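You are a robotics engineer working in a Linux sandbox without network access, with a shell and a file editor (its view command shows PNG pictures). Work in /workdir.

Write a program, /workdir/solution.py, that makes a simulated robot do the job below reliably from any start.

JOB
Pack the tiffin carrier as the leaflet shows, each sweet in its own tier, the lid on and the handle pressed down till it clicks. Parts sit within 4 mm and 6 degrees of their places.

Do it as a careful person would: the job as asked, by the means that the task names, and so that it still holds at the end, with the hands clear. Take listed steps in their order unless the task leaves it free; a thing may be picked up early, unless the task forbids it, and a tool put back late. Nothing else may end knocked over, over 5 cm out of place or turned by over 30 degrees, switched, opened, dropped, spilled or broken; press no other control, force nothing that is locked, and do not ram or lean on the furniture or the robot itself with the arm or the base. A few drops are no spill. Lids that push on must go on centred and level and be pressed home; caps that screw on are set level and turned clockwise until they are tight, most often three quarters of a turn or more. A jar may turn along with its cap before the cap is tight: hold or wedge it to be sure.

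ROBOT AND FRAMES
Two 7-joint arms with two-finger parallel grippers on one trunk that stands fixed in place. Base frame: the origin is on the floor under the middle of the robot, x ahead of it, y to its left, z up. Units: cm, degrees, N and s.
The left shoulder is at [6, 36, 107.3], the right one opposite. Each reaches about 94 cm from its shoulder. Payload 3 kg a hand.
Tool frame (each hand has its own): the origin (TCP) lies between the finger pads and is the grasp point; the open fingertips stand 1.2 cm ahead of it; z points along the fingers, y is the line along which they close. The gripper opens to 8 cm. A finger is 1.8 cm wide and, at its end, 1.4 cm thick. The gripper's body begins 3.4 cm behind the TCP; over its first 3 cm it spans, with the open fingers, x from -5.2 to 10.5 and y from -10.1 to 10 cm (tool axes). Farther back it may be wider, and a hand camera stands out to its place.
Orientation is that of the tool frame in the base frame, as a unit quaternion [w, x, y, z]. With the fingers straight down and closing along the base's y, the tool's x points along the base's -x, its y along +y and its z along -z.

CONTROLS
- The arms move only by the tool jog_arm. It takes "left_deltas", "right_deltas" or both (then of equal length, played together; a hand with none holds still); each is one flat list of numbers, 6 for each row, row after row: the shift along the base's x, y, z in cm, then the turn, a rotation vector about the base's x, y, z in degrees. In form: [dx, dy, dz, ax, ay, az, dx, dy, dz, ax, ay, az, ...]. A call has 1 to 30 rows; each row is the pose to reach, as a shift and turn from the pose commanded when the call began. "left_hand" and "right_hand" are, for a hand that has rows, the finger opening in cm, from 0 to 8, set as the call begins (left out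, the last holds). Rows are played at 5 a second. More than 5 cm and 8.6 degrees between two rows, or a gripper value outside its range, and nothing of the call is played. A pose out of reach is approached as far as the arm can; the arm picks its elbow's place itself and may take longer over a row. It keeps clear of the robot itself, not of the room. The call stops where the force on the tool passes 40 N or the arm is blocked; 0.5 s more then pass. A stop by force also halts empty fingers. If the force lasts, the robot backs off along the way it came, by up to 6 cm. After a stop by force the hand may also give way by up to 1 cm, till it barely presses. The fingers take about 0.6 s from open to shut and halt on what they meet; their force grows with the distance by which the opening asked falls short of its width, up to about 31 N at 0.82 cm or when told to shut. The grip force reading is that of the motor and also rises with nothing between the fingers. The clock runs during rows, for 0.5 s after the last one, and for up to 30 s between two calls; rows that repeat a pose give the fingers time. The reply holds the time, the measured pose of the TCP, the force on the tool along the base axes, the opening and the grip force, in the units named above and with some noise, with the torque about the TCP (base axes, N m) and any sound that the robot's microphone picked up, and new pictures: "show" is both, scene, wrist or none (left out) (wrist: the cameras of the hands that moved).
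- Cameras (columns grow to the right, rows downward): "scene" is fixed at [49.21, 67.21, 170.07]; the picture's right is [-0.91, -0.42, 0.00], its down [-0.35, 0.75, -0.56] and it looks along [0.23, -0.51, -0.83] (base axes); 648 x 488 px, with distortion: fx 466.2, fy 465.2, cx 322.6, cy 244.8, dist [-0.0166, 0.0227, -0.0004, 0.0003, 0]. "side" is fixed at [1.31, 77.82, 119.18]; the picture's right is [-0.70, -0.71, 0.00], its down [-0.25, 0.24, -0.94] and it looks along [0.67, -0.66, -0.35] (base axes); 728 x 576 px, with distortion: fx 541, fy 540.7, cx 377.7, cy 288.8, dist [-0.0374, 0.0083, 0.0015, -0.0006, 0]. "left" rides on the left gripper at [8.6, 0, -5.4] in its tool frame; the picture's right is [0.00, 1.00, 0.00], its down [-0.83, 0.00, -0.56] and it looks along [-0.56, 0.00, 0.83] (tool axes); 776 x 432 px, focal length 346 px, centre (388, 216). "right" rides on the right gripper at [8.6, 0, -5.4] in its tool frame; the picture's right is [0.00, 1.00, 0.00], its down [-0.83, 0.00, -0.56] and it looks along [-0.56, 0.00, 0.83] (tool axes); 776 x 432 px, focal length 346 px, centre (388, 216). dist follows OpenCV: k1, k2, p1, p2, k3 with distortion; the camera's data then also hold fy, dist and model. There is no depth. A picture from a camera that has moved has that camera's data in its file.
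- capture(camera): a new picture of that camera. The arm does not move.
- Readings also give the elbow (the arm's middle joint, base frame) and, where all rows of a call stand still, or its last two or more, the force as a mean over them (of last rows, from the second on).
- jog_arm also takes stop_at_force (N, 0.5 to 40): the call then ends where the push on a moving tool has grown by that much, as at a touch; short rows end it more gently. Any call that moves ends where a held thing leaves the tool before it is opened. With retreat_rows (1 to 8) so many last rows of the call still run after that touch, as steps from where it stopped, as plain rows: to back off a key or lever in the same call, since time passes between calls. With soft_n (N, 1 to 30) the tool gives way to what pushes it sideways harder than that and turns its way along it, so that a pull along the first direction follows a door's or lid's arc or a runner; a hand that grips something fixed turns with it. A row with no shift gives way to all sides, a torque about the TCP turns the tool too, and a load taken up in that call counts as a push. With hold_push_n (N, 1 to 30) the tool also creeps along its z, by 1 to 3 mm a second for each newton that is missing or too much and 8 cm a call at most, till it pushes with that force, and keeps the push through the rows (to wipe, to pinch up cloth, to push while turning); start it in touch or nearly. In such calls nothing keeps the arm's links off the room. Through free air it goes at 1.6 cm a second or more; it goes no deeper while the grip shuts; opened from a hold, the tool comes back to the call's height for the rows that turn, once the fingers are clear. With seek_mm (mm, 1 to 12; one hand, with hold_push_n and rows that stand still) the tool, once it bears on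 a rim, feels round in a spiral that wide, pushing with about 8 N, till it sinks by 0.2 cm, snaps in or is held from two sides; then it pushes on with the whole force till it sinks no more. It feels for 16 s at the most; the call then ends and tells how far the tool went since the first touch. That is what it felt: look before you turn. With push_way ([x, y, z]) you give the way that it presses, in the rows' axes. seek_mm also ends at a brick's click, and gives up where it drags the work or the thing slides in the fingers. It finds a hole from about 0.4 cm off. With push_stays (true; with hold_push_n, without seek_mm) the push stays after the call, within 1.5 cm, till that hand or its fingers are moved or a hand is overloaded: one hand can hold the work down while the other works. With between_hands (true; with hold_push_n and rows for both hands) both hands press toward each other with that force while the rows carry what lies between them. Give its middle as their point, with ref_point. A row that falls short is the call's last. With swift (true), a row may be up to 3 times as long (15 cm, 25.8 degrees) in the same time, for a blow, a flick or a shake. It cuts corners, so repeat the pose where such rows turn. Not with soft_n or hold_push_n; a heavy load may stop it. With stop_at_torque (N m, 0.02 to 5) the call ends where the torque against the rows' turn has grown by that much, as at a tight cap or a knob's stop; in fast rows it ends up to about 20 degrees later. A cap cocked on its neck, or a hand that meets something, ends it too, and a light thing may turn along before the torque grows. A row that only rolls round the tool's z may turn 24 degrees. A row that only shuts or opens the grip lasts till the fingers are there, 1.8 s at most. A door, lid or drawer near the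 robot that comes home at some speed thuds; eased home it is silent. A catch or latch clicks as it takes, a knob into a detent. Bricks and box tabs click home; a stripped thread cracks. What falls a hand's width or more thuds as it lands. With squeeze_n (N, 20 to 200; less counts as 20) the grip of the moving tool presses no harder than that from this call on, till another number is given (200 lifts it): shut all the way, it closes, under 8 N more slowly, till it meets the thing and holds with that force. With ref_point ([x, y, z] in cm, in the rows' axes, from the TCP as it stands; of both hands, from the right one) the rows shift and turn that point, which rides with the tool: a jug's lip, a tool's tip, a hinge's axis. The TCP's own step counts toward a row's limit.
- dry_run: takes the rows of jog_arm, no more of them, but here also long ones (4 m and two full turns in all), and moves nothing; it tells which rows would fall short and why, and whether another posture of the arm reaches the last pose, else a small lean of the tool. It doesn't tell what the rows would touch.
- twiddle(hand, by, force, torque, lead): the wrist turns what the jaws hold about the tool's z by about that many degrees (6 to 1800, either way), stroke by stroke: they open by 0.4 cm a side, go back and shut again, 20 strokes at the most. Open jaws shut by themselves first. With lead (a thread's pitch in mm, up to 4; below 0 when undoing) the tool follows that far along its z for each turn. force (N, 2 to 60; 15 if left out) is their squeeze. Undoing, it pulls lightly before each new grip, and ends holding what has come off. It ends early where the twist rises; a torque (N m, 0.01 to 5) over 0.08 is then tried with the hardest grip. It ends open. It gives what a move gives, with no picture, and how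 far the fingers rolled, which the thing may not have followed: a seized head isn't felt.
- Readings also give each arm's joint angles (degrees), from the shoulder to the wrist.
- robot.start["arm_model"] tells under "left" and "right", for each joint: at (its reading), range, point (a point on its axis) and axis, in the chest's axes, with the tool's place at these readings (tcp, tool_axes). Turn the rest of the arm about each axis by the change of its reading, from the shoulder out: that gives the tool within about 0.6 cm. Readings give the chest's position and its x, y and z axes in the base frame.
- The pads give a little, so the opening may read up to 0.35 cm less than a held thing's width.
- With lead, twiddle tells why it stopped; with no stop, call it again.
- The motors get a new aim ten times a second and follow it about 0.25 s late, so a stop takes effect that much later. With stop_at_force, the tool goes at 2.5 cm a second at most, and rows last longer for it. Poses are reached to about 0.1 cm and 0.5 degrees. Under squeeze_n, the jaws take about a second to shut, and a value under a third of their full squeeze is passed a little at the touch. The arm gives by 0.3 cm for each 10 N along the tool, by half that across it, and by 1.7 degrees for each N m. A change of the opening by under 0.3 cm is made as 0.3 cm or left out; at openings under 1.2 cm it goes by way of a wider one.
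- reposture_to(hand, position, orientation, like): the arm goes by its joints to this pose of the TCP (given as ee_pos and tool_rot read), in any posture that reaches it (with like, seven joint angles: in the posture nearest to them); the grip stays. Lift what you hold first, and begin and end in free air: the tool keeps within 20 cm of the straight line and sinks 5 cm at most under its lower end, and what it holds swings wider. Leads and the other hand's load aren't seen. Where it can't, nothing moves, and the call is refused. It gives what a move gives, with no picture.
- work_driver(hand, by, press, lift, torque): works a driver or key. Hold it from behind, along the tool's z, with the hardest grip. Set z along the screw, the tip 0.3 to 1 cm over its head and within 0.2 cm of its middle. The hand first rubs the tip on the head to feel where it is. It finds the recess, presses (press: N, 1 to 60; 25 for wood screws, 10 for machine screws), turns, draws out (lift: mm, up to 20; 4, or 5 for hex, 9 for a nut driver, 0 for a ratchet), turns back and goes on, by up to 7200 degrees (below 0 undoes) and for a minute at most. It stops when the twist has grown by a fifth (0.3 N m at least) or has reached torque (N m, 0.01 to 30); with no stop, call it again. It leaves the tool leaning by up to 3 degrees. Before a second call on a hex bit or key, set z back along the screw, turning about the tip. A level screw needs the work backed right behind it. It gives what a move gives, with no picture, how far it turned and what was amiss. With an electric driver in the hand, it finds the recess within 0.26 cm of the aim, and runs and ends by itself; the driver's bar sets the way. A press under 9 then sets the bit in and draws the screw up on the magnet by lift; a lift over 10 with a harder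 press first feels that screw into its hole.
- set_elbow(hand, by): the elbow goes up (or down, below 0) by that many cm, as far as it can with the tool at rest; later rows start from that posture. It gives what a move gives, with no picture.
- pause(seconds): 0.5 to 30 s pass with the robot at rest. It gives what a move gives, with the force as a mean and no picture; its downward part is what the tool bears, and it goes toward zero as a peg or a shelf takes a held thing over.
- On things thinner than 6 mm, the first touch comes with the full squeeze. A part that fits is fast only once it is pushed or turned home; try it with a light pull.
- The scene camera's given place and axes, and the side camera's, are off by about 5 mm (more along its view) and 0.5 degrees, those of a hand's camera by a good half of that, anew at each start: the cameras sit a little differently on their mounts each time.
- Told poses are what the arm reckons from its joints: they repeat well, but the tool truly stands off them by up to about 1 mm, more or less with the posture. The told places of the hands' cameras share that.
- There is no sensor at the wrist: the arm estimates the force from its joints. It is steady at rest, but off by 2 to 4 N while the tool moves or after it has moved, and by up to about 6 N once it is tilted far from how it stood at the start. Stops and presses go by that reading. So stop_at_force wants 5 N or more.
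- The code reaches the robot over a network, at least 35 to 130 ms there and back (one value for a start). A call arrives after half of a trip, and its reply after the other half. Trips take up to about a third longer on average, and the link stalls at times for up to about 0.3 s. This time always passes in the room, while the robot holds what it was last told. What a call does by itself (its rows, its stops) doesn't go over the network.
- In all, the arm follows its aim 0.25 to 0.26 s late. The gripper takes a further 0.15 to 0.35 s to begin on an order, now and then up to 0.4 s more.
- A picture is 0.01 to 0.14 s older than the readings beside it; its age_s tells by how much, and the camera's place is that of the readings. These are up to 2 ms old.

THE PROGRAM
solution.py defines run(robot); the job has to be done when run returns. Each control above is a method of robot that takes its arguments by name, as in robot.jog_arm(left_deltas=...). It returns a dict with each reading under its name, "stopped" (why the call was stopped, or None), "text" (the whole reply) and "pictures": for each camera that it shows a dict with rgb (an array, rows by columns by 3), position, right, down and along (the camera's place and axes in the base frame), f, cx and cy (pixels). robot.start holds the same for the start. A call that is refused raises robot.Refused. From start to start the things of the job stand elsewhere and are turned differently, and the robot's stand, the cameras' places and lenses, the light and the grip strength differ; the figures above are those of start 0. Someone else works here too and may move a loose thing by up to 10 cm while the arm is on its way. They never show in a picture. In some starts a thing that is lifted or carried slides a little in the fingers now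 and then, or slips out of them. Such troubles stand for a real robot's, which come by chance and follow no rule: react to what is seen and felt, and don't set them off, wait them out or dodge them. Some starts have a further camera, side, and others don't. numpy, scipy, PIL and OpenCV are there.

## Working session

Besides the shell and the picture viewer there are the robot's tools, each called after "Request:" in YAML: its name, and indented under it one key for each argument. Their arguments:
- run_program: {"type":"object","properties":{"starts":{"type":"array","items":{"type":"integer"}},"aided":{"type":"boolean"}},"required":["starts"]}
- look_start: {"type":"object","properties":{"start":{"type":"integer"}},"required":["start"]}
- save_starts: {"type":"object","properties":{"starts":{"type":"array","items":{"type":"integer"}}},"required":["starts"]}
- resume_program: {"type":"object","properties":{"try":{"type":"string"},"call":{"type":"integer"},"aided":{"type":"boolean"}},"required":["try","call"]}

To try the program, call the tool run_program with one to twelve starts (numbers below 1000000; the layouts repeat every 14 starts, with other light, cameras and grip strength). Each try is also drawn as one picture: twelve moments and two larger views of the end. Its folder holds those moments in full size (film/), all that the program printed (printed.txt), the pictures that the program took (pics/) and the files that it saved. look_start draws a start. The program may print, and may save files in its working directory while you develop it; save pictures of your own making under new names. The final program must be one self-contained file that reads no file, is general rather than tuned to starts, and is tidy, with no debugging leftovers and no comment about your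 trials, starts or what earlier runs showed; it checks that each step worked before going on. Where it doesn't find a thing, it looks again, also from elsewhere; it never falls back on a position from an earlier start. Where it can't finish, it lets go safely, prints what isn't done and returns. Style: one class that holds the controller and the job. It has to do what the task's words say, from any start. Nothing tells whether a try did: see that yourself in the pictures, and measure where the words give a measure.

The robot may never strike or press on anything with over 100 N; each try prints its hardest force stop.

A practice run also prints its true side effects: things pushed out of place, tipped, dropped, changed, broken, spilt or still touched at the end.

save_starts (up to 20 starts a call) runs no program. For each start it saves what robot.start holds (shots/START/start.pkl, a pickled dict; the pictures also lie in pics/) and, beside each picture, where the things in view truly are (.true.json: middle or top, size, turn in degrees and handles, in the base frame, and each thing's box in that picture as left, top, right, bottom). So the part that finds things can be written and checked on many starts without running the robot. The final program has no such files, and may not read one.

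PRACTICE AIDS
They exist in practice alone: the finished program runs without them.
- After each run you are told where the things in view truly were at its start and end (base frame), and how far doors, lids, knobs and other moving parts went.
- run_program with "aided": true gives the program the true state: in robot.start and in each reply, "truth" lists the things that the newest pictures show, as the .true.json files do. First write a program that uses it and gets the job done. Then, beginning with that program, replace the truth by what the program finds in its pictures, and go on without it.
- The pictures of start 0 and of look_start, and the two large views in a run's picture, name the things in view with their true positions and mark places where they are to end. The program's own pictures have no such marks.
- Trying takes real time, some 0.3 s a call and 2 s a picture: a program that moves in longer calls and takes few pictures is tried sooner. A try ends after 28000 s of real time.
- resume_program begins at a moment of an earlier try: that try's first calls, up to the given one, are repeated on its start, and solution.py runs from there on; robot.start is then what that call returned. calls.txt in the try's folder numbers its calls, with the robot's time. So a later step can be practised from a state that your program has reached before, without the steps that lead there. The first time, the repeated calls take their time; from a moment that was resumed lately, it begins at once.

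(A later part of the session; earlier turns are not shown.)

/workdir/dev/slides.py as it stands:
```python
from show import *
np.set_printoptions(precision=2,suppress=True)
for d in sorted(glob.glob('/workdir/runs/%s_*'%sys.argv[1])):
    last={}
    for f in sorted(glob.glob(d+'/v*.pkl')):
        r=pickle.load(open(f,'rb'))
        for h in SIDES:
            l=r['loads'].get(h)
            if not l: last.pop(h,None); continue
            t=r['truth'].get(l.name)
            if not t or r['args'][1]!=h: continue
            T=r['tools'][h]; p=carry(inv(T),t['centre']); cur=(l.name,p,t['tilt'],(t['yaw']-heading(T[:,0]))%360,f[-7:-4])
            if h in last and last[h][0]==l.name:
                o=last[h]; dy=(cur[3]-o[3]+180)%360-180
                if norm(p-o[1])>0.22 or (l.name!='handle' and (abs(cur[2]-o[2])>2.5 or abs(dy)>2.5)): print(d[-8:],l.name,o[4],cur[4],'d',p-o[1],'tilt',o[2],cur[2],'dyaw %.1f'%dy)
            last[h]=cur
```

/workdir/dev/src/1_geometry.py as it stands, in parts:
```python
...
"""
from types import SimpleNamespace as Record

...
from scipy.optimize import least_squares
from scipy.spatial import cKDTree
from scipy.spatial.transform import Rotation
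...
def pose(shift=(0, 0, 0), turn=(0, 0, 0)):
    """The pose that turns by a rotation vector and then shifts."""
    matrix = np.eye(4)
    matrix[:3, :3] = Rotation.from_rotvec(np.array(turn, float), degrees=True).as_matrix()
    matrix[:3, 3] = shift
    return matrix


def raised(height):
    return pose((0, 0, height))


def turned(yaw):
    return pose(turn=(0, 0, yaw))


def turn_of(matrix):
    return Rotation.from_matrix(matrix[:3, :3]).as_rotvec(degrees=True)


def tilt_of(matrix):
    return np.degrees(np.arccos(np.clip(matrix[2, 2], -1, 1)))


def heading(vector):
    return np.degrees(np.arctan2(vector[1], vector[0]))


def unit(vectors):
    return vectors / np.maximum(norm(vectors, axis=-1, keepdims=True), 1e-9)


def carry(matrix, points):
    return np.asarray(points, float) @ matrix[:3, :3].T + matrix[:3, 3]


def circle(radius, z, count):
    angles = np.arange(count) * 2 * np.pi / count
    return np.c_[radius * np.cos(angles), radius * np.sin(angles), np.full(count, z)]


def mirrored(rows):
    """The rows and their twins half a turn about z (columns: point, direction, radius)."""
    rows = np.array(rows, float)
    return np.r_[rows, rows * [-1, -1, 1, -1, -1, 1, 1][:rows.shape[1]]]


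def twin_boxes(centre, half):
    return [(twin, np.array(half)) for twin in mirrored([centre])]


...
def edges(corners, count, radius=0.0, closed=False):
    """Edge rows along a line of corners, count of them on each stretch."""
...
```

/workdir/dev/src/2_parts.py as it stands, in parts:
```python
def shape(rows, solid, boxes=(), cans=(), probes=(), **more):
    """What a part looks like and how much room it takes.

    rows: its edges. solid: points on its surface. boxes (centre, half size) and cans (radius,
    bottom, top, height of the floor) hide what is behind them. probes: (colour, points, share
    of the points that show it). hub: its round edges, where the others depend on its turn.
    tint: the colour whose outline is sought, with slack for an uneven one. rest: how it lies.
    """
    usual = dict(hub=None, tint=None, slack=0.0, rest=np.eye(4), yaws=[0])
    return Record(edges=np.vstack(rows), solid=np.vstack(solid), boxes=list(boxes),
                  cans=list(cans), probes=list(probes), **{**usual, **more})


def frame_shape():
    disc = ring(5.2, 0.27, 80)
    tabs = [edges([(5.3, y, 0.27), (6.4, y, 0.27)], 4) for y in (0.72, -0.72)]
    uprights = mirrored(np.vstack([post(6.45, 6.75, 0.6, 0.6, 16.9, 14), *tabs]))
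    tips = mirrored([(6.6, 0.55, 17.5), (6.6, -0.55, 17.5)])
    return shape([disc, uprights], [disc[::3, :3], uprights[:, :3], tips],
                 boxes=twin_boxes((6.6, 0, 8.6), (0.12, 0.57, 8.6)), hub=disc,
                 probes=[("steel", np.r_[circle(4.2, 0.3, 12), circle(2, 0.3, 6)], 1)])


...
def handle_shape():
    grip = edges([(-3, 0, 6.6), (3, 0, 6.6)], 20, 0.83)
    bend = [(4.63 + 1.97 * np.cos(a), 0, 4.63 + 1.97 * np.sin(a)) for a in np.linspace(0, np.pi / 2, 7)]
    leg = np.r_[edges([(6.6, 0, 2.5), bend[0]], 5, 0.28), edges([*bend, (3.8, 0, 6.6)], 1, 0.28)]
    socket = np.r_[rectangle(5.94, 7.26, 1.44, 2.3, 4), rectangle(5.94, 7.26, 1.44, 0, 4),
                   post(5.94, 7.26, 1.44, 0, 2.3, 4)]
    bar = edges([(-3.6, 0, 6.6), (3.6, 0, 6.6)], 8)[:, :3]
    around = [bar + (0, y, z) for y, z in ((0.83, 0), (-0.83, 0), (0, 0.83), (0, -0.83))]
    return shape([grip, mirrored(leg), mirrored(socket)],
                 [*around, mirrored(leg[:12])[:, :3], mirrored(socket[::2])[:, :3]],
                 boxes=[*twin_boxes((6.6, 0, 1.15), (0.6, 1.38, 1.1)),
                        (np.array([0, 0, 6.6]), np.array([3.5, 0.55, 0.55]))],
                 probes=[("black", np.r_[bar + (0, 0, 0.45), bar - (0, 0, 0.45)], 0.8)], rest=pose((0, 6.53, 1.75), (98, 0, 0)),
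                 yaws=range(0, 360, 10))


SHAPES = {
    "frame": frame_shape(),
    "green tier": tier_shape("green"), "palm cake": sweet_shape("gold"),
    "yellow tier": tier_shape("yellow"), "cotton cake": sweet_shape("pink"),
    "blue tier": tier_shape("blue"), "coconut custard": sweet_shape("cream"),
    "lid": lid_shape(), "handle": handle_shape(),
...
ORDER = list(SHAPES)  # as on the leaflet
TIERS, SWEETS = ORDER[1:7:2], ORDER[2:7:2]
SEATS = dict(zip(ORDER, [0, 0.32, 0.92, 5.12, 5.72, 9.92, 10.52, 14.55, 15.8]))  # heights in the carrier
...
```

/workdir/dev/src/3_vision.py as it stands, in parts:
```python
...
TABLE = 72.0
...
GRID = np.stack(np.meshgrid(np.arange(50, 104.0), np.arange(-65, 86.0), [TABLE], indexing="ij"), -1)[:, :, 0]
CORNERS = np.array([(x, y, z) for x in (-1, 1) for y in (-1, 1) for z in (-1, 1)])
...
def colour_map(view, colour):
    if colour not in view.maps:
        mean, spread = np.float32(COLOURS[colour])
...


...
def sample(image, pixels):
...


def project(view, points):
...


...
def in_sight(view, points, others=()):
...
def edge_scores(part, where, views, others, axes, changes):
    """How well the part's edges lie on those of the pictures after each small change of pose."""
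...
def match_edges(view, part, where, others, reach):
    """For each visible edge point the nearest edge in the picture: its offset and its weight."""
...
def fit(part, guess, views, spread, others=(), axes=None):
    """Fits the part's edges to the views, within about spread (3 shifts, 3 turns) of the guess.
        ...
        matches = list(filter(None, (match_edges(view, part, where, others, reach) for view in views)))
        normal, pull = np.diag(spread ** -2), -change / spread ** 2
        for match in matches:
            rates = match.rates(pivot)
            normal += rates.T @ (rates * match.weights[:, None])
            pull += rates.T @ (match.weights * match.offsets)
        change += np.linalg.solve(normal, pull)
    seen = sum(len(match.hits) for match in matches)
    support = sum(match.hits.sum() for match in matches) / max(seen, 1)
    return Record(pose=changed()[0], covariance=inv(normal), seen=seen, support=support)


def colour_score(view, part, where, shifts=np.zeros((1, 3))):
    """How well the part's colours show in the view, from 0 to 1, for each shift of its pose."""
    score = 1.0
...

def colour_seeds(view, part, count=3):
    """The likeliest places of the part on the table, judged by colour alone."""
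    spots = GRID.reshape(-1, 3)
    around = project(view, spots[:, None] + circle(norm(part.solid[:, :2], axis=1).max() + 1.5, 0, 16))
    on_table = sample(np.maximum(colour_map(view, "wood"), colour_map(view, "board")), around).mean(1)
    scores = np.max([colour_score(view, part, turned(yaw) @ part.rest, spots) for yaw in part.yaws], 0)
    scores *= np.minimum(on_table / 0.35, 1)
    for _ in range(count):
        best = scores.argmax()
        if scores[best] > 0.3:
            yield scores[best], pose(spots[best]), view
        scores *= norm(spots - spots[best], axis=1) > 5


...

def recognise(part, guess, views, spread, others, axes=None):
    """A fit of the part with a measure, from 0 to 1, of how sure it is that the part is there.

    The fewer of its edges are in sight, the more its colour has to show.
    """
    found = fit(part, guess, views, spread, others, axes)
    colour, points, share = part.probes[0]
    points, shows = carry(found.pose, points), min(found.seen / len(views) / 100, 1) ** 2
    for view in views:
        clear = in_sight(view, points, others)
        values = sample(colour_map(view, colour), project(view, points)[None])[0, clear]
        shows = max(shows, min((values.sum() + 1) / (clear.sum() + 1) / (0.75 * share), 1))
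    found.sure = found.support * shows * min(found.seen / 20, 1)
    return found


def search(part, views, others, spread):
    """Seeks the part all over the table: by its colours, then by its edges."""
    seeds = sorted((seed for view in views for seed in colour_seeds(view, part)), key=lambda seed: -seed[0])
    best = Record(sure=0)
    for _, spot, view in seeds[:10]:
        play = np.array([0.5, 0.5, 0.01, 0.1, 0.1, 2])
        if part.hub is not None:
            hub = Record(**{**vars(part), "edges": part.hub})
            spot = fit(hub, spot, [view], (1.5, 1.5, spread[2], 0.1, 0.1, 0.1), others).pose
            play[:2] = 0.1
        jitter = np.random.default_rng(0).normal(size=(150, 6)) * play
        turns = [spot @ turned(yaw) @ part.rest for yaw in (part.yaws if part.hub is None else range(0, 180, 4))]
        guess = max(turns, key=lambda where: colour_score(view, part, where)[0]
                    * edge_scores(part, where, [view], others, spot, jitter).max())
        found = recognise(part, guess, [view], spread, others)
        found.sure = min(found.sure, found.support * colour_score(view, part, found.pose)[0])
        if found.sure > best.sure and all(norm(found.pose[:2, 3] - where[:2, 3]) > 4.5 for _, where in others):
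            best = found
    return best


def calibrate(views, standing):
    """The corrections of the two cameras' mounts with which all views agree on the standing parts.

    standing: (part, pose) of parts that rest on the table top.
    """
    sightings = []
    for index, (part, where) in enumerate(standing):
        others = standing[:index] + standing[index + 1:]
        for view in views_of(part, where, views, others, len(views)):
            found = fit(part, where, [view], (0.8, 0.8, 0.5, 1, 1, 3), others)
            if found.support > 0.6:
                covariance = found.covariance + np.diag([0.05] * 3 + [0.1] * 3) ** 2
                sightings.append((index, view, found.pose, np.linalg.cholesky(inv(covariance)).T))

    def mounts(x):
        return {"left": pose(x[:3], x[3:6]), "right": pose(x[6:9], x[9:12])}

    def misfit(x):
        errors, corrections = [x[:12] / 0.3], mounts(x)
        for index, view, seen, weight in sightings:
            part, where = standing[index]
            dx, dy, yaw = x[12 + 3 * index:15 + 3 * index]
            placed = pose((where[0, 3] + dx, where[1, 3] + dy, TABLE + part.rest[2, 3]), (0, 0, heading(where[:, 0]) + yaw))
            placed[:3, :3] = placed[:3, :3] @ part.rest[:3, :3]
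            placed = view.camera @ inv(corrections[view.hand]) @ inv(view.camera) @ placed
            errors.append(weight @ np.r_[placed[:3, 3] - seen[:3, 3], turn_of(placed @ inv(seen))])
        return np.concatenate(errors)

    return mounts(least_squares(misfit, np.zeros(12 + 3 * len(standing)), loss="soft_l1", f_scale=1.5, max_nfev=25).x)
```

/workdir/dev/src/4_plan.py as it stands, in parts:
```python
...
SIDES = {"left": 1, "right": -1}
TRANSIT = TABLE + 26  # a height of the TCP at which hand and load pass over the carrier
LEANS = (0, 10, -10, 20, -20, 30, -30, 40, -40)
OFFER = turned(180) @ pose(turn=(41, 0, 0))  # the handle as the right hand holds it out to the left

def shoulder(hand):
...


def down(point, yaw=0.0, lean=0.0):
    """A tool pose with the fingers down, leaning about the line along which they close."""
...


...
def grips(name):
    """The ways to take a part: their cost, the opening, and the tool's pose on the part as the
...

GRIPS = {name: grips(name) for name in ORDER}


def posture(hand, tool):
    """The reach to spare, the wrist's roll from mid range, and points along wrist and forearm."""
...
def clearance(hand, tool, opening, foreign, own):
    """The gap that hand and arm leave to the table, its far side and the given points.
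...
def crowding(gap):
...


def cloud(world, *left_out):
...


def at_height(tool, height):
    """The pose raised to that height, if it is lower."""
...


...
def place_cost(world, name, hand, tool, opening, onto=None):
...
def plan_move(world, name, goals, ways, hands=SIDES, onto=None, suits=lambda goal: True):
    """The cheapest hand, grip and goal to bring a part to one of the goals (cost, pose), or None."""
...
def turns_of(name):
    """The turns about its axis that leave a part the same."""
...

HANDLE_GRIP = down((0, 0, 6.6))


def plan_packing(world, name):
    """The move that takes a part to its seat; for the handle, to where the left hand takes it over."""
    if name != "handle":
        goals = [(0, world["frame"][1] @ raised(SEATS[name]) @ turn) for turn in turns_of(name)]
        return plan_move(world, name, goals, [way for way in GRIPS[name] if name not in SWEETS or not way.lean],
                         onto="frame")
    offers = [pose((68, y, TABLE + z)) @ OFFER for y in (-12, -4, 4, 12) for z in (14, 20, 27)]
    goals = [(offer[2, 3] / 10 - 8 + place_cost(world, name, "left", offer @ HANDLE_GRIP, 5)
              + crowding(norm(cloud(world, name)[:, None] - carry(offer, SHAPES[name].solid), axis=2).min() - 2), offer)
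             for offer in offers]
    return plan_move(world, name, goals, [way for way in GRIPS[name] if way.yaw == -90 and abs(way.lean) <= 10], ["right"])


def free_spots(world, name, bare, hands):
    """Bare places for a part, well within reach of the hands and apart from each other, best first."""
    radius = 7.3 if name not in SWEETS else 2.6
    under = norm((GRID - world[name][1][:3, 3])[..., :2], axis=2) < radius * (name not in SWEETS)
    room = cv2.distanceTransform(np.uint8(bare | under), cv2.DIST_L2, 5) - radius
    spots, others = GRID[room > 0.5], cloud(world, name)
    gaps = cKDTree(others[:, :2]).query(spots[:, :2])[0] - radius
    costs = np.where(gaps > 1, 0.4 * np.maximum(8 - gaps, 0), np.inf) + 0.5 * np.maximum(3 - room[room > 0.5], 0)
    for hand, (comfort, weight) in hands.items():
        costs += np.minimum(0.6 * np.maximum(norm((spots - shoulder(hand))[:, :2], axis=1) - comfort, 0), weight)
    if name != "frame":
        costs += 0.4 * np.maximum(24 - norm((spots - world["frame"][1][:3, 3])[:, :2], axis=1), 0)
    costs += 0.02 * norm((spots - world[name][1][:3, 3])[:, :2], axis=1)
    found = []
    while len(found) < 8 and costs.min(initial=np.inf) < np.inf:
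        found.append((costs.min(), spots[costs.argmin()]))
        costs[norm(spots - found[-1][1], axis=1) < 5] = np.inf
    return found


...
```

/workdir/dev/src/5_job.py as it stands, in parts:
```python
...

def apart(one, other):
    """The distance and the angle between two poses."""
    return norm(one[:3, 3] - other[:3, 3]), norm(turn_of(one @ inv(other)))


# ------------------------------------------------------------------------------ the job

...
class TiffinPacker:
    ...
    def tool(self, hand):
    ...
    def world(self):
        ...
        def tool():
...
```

```bash
cd /workdir/dev
python3 - <<'E'
s=open('src/1_geometry.py').read()
s=s.replace("from scipy.spatial import cKDTree","from scipy.sparse import csr_matrix\nfrom scipy.sparse.csgraph import dijkstra\nfrom scipy.spatial import cKDTree")
s=s.replace('''def unit(vectors):''','''def apart(one, other):
    """The distance and the angle between two poses."""
    return norm(one[:3, 3] - other[:3, 3]), norm(turn_of(one @ inv(other)))


def unit(vectors):''')
open('src/1_geometry.py','w').write(s)

s=open('src/2_parts.py').read()
s=s.replace('''    tint: the colour whose outline is sought, with slack for an uneven one. rest: how it lies.
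    """
    usual = dict(hub=None, tint=None, slack=0.0, rest=np.eye(4), yaws=[0])''','''    tint: the colour whose outline is sought, with slack for an uneven one. rest: how it is put
    on the table. lies: the poses in which it is sought there.
    """
    usual = dict(hub=None, tint=None, slack=0.0, rest=np.eye(4), lies=[np.eye(4)])''')
s=s.replace('''def frame_shape():''','''def with_edges(part, rows):
    return Record(**{**vars(part), "edges": rows, "hub": None})


def frame_shape():''')
a=s.index('    return shape([grip, mirrored(leg)'); b=s.index('SHAPES = {')
s=s[:a]+'''    lying = pose((0, 6.53, 1.75), (98, 0, 0))
    return shape([grip, mirrored(leg), mirrored(socket)],
                 [*around, mirrored(leg[:12])[:, :3], mirrored(socket[::2])[:, :3]],
                 boxes=[*twin_boxes((6.6, 0, 1.15), (0.6, 1.38, 1.1)),
                        (np.array([0, 0, 6.6]), np.array([3.5, 0.55, 0.55]))],
                 probes=[("black", np.r_[bar + (0, 0, 0.45), bar - (0, 0, 0.45)], 0.8)], rest=lying,
                 lies=[turned(yaw) @ lying for yaw in range(0, 360, 10)] + [turned(yaw) for yaw in range(0, 180, 10)])


'''+s[b:]
open('src/2_parts.py','w').write(s)

s=open('src/3_vision.py').read()
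s=s.replace('''    support = sum(match.hits.sum() for match in matches) / max(seen, 1)
''','''    support = sum(match.hits.sum() for match in matches) / max(seen, 1)
    if part.hub is not None:  # the round edges fit at any turn, so lugs and uprights must be met too
        lugs = with_edges(part, part.edges[norm(part.edges[:, :2], axis=1) > 5.65])
        hits = [hit for match in (match_edges(view, lugs, where, others, 2) for view in views) if match for hit in match.hits]
        support = min(support, 0.2 + (sum(hits) + 2) / (len(hits) + 2))
''')
a=s.index('def colour_seeds'); b=s.index('def recognise')
s=s[:a]+'''def colour_seeds(view, part, spots, others, count=3):
    """The likeliest of the spots for the part to stand on, judged by colour alone."""
    spots = spots[in_sight(view, spots + carry(part.rest, part.probes[0][1].mean(0)), others)]
    if not len(spots):
        return
    around = project(view, spots[:, None] + circle(norm(part.solid[:, :2], axis=1).max() + 1.5, 0, 16))
    on_table = sample(np.maximum(colour_map(view, "wood"), colour_map(view, "board")), around).mean(1)
    scores = np.max([colour_score(view, part, lie, spots) for lie in part.lies], 0)
    scores *= np.minimum(on_table / 0.35 + (spots[:, 2] > TABLE), 1)
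    for _ in range(count):
        best = scores.argmax()
        if scores[best] > 0.3:
            yield scores[best], pose(spots[best]), view
        scores *= norm(spots - spots[best], axis=1) > 5


def views_of(part, where, views, others, count=3):
    """The nearest views that show a fair share of the part."""
    enough = min(0.4 * len(part.solid), 90)
    showing = [view for view in views if in_sight(view, carry(where, part.solid), others).sum() > enough]
    return sorted(showing, key=lambda view: norm(view.camera[:3, 3] - where[:3, 3]))[:count]


'''+s[b:]
a=s.index('def search'); b=s.index('def calibrate')
s=s[:a]+'''def search(part, spots, views, others, spread):
    """Seeks the part on the spots: by its colours, then by its edges."""
    seeds = [seed for view in views for seed in colour_seeds(view, part, spots, others)]
    best = Record(sure=0)
    for _, spot, view in sorted(seeds, key=lambda seed: -seed[0])[:10]:
        play, lies = np.array([0.5, 0.5, 0.01, 0.1, 0.1, 2]), part.lies
        if part.hub is not None:
            spot = fit(with_edges(part, part.hub), spot, [view], (1.5, 1.5, *spread[2:5], 0.1), others).pose
            play[:2], lies = 0.1, [turned(yaw) for yaw in range(0, 180, 4)]
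        jitter = np.random.default_rng(0).normal(size=(150, 6)) * play
        guess = max((spot @ lie for lie in lies), key=lambda where: colour_score(view, part, where)[0]
                    * edge_scores(part, where, [view], others, spot, jitter).max())
        found = recognise(part, guess, [view], spread, others)
        found.sure = min(found.sure, found.support * colour_score(view, part, found.pose)[0])
        best = max(best, found, key=lambda candidate: candidate.sure)
    return best


'''+s[b:]
open('src/3_vision.py','w').write(s)

s=open('src/4_plan.py').read()
s=s.replace('''OFFER = turned''','''NEAR_EDGE = 54.5  # x of the table's edge
HANDLE_GRIP = pose((0, 0, 6.6), (0, 180, 0))  # the tool on the upright handle
OFFER = turned''')
s=s.replace('''HANDLE_GRIP = down((0, 0, 6.6))


''','')
a=s.index('def plan_packing'); b=s.index('def free_spots')
s=s[:a]+'''def seats_of(world, name):
    return [world["frame"][1] @ raised(SEATS[name]) @ turn for turn in turns_of(name)]


def plan_packing(world, name):
    """The move that takes a part to its seat; for a lying handle, to where the left hand takes it over."""
    ways = [way for way in GRIPS[name] if name not in SWEETS or not way.lean]
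    if name != "handle" or tilt_of(world[name][1]) < 45:
        ways = BAR_GRIPS if name == "handle" else ways
        return plan_move(world, name, [(0, seat) for seat in seats_of(world, name)], ways, onto="frame")
    goals, others = [], cKDTree(cloud(world, name)[:, :2])
    for x, y, z in product((66, 73), range(-28, 21, 8), (5, 8, 12, 18, 27)):
        offer = pose((x, y, TABLE + z)) @ OFFER
        room = others.query(carry(offer, SHAPES[name].solid)[:, :2])[0].min()
        cost = z / 4 + (73 - x) / 8 + crowding(room - 3)
        goals.append((cost + place_cost(world, name, "left", offer @ HANDLE_GRIP, 5), offer))
    return plan_move(world, name, goals, [way for way in ways if way.yaw == -90 and abs(way.lean) <= 10], ["right"])


def plan_centring(world, name, hand):
    """The tool's pose that takes a sweet inside its tier with the fingers farthest from the wall."""
    where, axis = world[name][1], world["frame"][1][:3, 3]

    def cost(tool):
        corners = carry(tool, CORNERS * (0.9, SWEET_RELEASE / 2 + 1.5, 0))
        return 10 * norm((corners - axis)[:, :2], axis=1).max() + place_cost(world, name, hand, tool, 6, "frame")

    tools = [down(carry(where, (0, 0, 3.2)), yaw) for yaw in range(0, 360, 8)]
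    return min(tools, key=cost) if min(map(cost, tools)) < np.inf else None


'''+s[b:]
s=s.replace('''GRIPS = {name: grips(name) for name in ORDER}
''','''GRIPS = {name: grips(name) for name in ORDER}
BAR_GRIPS = [Record(cost=abs(lean) / 15, pose=tool, held=tool, opening=4.5, yaw=yaw, lean=lean)
             for yaw in (0, 180) for lean in LEANS[:5] for tool in [HANDLE_GRIP @ pose(turn=(0, 0, yaw)) @ pose(turn=(0, lean, 0))]]
''')
s=s.replace('''    if name != "frame":
        costs += 0.4''','''    costs += (0.25 if name == "frame" else 0.1) * np.maximum(NEAR_EDGE + 16 - spots[:, 0], 0)
    if name != "frame":
        costs += 0.4''')
s=s.replace("TRANSIT = TABLE + 26","SWEET_RELEASE = 5.4  # an opening just clear of a sweet, that fits inside a tier\nTRANSIT = TABLE + 26")
s+='''

def waypoints(hand, start, target, stride, least=1):
    """Poses along the straight way; the wrist rolls the way round that stays within its range."""
    def split(tool):
        swing = Rotation.align_vectors([tool[:3, 2]], [(0, 0, -1)])[0].as_rotvec(degrees=True)
        about = heading(tool[:3, 3] - shoulder(hand)) - 45 * SIDES[hand] + posture(hand, tool)[1]
        yaw = heading(-(pose(turn=-swing) @ tool)[:, 0])
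        return np.r_[tool[:3, 3], swing, about + (yaw - about + 180) % 360 - 180]

    first, change = split(start), split(target) - split(start)
    count = max(int(max(norm(change[:3]) / stride, (norm(change[3:6]) + abs(change[6])) / 7.5)) + 1, least)
    steps = first + change * np.arange(1, count + 1)[:, None] / count
    return [pose(step[:3], step[3:6]) @ down((0, 0, 0), step[6]) for step in steps]


def ground_track(things, bare, hand, ends, radius):
    """The corners of a way between the ends over bare table, where a slip does the least harm."""
    cells = GRID[..., :2]
    gap, gap_to_tall = (cKDTree(points[:, :2]).query(cells)[0] for points in (things, things[things[:, 2] > TABLE + 8]))
    room = cv2.distanceTransform(np.uint8(bare), cv2.DIST_L2, 5)
    reach = max(70, *norm(ends - shoulder(hand)[:2], axis=1))
    risk = (1 + 8 * np.clip(1 + (radius - gap) / 3, 0, 1) + 6 * (gap_to_tall < 13) + 2 * (room < radius)
            + 0.8 * np.maximum(NEAR_EDGE + radius + 6 - cells[..., 0], 0) + np.maximum(cells[..., 0] - 88, 0)
            + 4 * np.maximum(norm(cells - shoulder(hand)[:2], axis=2) - reach, 0))
    nodes = np.r_[ends, cells[::3, ::3].reshape(-1, 2)]
    a, b = cKDTree(nodes).query_pairs(16, output_type="ndarray").T
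    passed = nodes[a, None] + np.linspace(0.05, 0.95, 10)[:, None] * (nodes[b] - nodes[a])[:, None]
    rows, columns = np.clip(np.rint(passed - cells[0, 0]), 0, np.subtract(risk.shape, 1)).astype(int).T
    costs = risk[rows, columns].mean(0) * norm(nodes[b] - nodes[a], axis=1) + 0.5
    onward = dijkstra(csr_matrix((costs, (a, b)), (len(nodes),) * 2), False, 1, return_predecessors=True)[1]
    track = [0]
    while track[-1] != 1:
        track.append(onward[track[-1]])
    return nodes[track]


def low_route(world, bare, hand, body, start, target):
    """Poses that carry a load (body: its points in the tool frame) no higher than need be."""
    things, middle = cloud(world), body.mean(0)
    radius = max(norm(((body - middle) @ tool[:3, :3].T)[:, :2], axis=1).max() for tool in (start, target))
    track = ground_track(things, bare, hand, np.array([carry(tool, middle)[:2] for tool in (start, target)]), radius)
    run = np.r_[0, np.cumsum(norm(np.diff(track, axis=0), axis=1))]
    tools = [start, *waypoints(hand, start, target, 99, int(run[-1] / 2.5) + 1)]
    for index, along in enumerate(np.linspace(0, run[-1], len(tools))):
        spot = np.array([np.interp(along, run, track[:, axis]) for axis in (0, 1)])
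        floor = things[norm(things[:, :2] - spot, axis=1) < radius + 1.5, 2].max(initial=TABLE)
        shift = *(spot - carry(tools[index], middle)[:2]), floor + 2.2 - carry(tools[index], body)[:, 2].min()
        low = pose(shift) @ tools[index]
        lift = next((lift + 2 for lift in range(22, -1, -2) if clearance(hand, raised(lift) @ low, 4, things, things[:0]) < 1.5), 0)
        tools[index] = raised(lift) @ low
    tools[0], tools[-1] = at_height(tools[0], start[2, 3]), at_height(tools[-1], target[2, 3])
    heights, steps = np.array([tool[2, 3] for tool in tools]), np.arange(len(tools))
    tools = [start, *(at_height(tool, (heights - 4 * abs(steps - index)).max()) for index, tool in enumerate(tools)), target]
    return [step for a, b in zip(tools, tools[1:]) for step in waypoints(hand, a, b, 2.8)]
'''
open('src/4_plan.py','w').write(s)
s=open('src/1_geometry.py').read()
s=s.replace("from types import","from itertools import product\nfrom types import")
open('src/1_geometry.py','w').write(s)
E
cat t5.py
```

```text
from vtest import *
import json
from data import SHORT
def layout(i):
    T={}
    for f in glob.glob(f'/workdir/shots/{i}/pics/*.true.json'):
        j=json.load(open(f))
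        for t in (j if isinstance(j,list) else j.get('things',j)): T[SHORT.get(t['name'],t['name'])]=t
    B=truepose(T['board']); q=abs(carry(inv(B),GRID))
    bare=~((q[...,0]<11.5)&(q[...,1]<4.7))&(GRID[...,0]>54.5)&(GRID[...,0]<97)&(GRID[...,1]>-50)&(GRID[...,1]<75)
    return {n:(SHAPES[n],truepose(T[n])) for n in ORDER},bare
def sim(W,bare):
    out=[]; t=time.time()
    p=plan_site(W,1,bare)
    if p: W['frame']=(W['frame'][0],p.goal); out.append('F%s(%d,%d,%d)l%d'%(p.hand[0],*p.goal[:2,3],heading(p.goal[:,0])%180,p.grip.lean))
    else: out.append('Fstay')
    t1=time.time()-t
    for k,n in enumerate(ORDER):
        if not k: continue
        W['frame']=(carrier_shape(k),W['frame'][1]); s=n[:3]+' '
        for tries in range(3):
            p=plan_packing(W,n)
            if p: s+='%s%.0f%s'%(p.hand[0],p.cost,'l%d'%p.grip.lean if p.grip.lean else ''); break
            p=plan_staging(W,n,bare)
            if not p: s+='FAIL'; break
            W[n]=(W[n][0],p.goal); s+='S%s(%d,%d)>'%(p.hand[0],*p.goal[:2,3])
        else: s+='LOOP'
        out.append(s); del W[n]
    return ' '.join(out)+' %.0f/%.0fs'%(t1,time.time()-t)
if __name__=='__main__':
  for i in range(int(sys.argv[1]),14,2): print(i,sim(*layout(i)),flush=True)
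```

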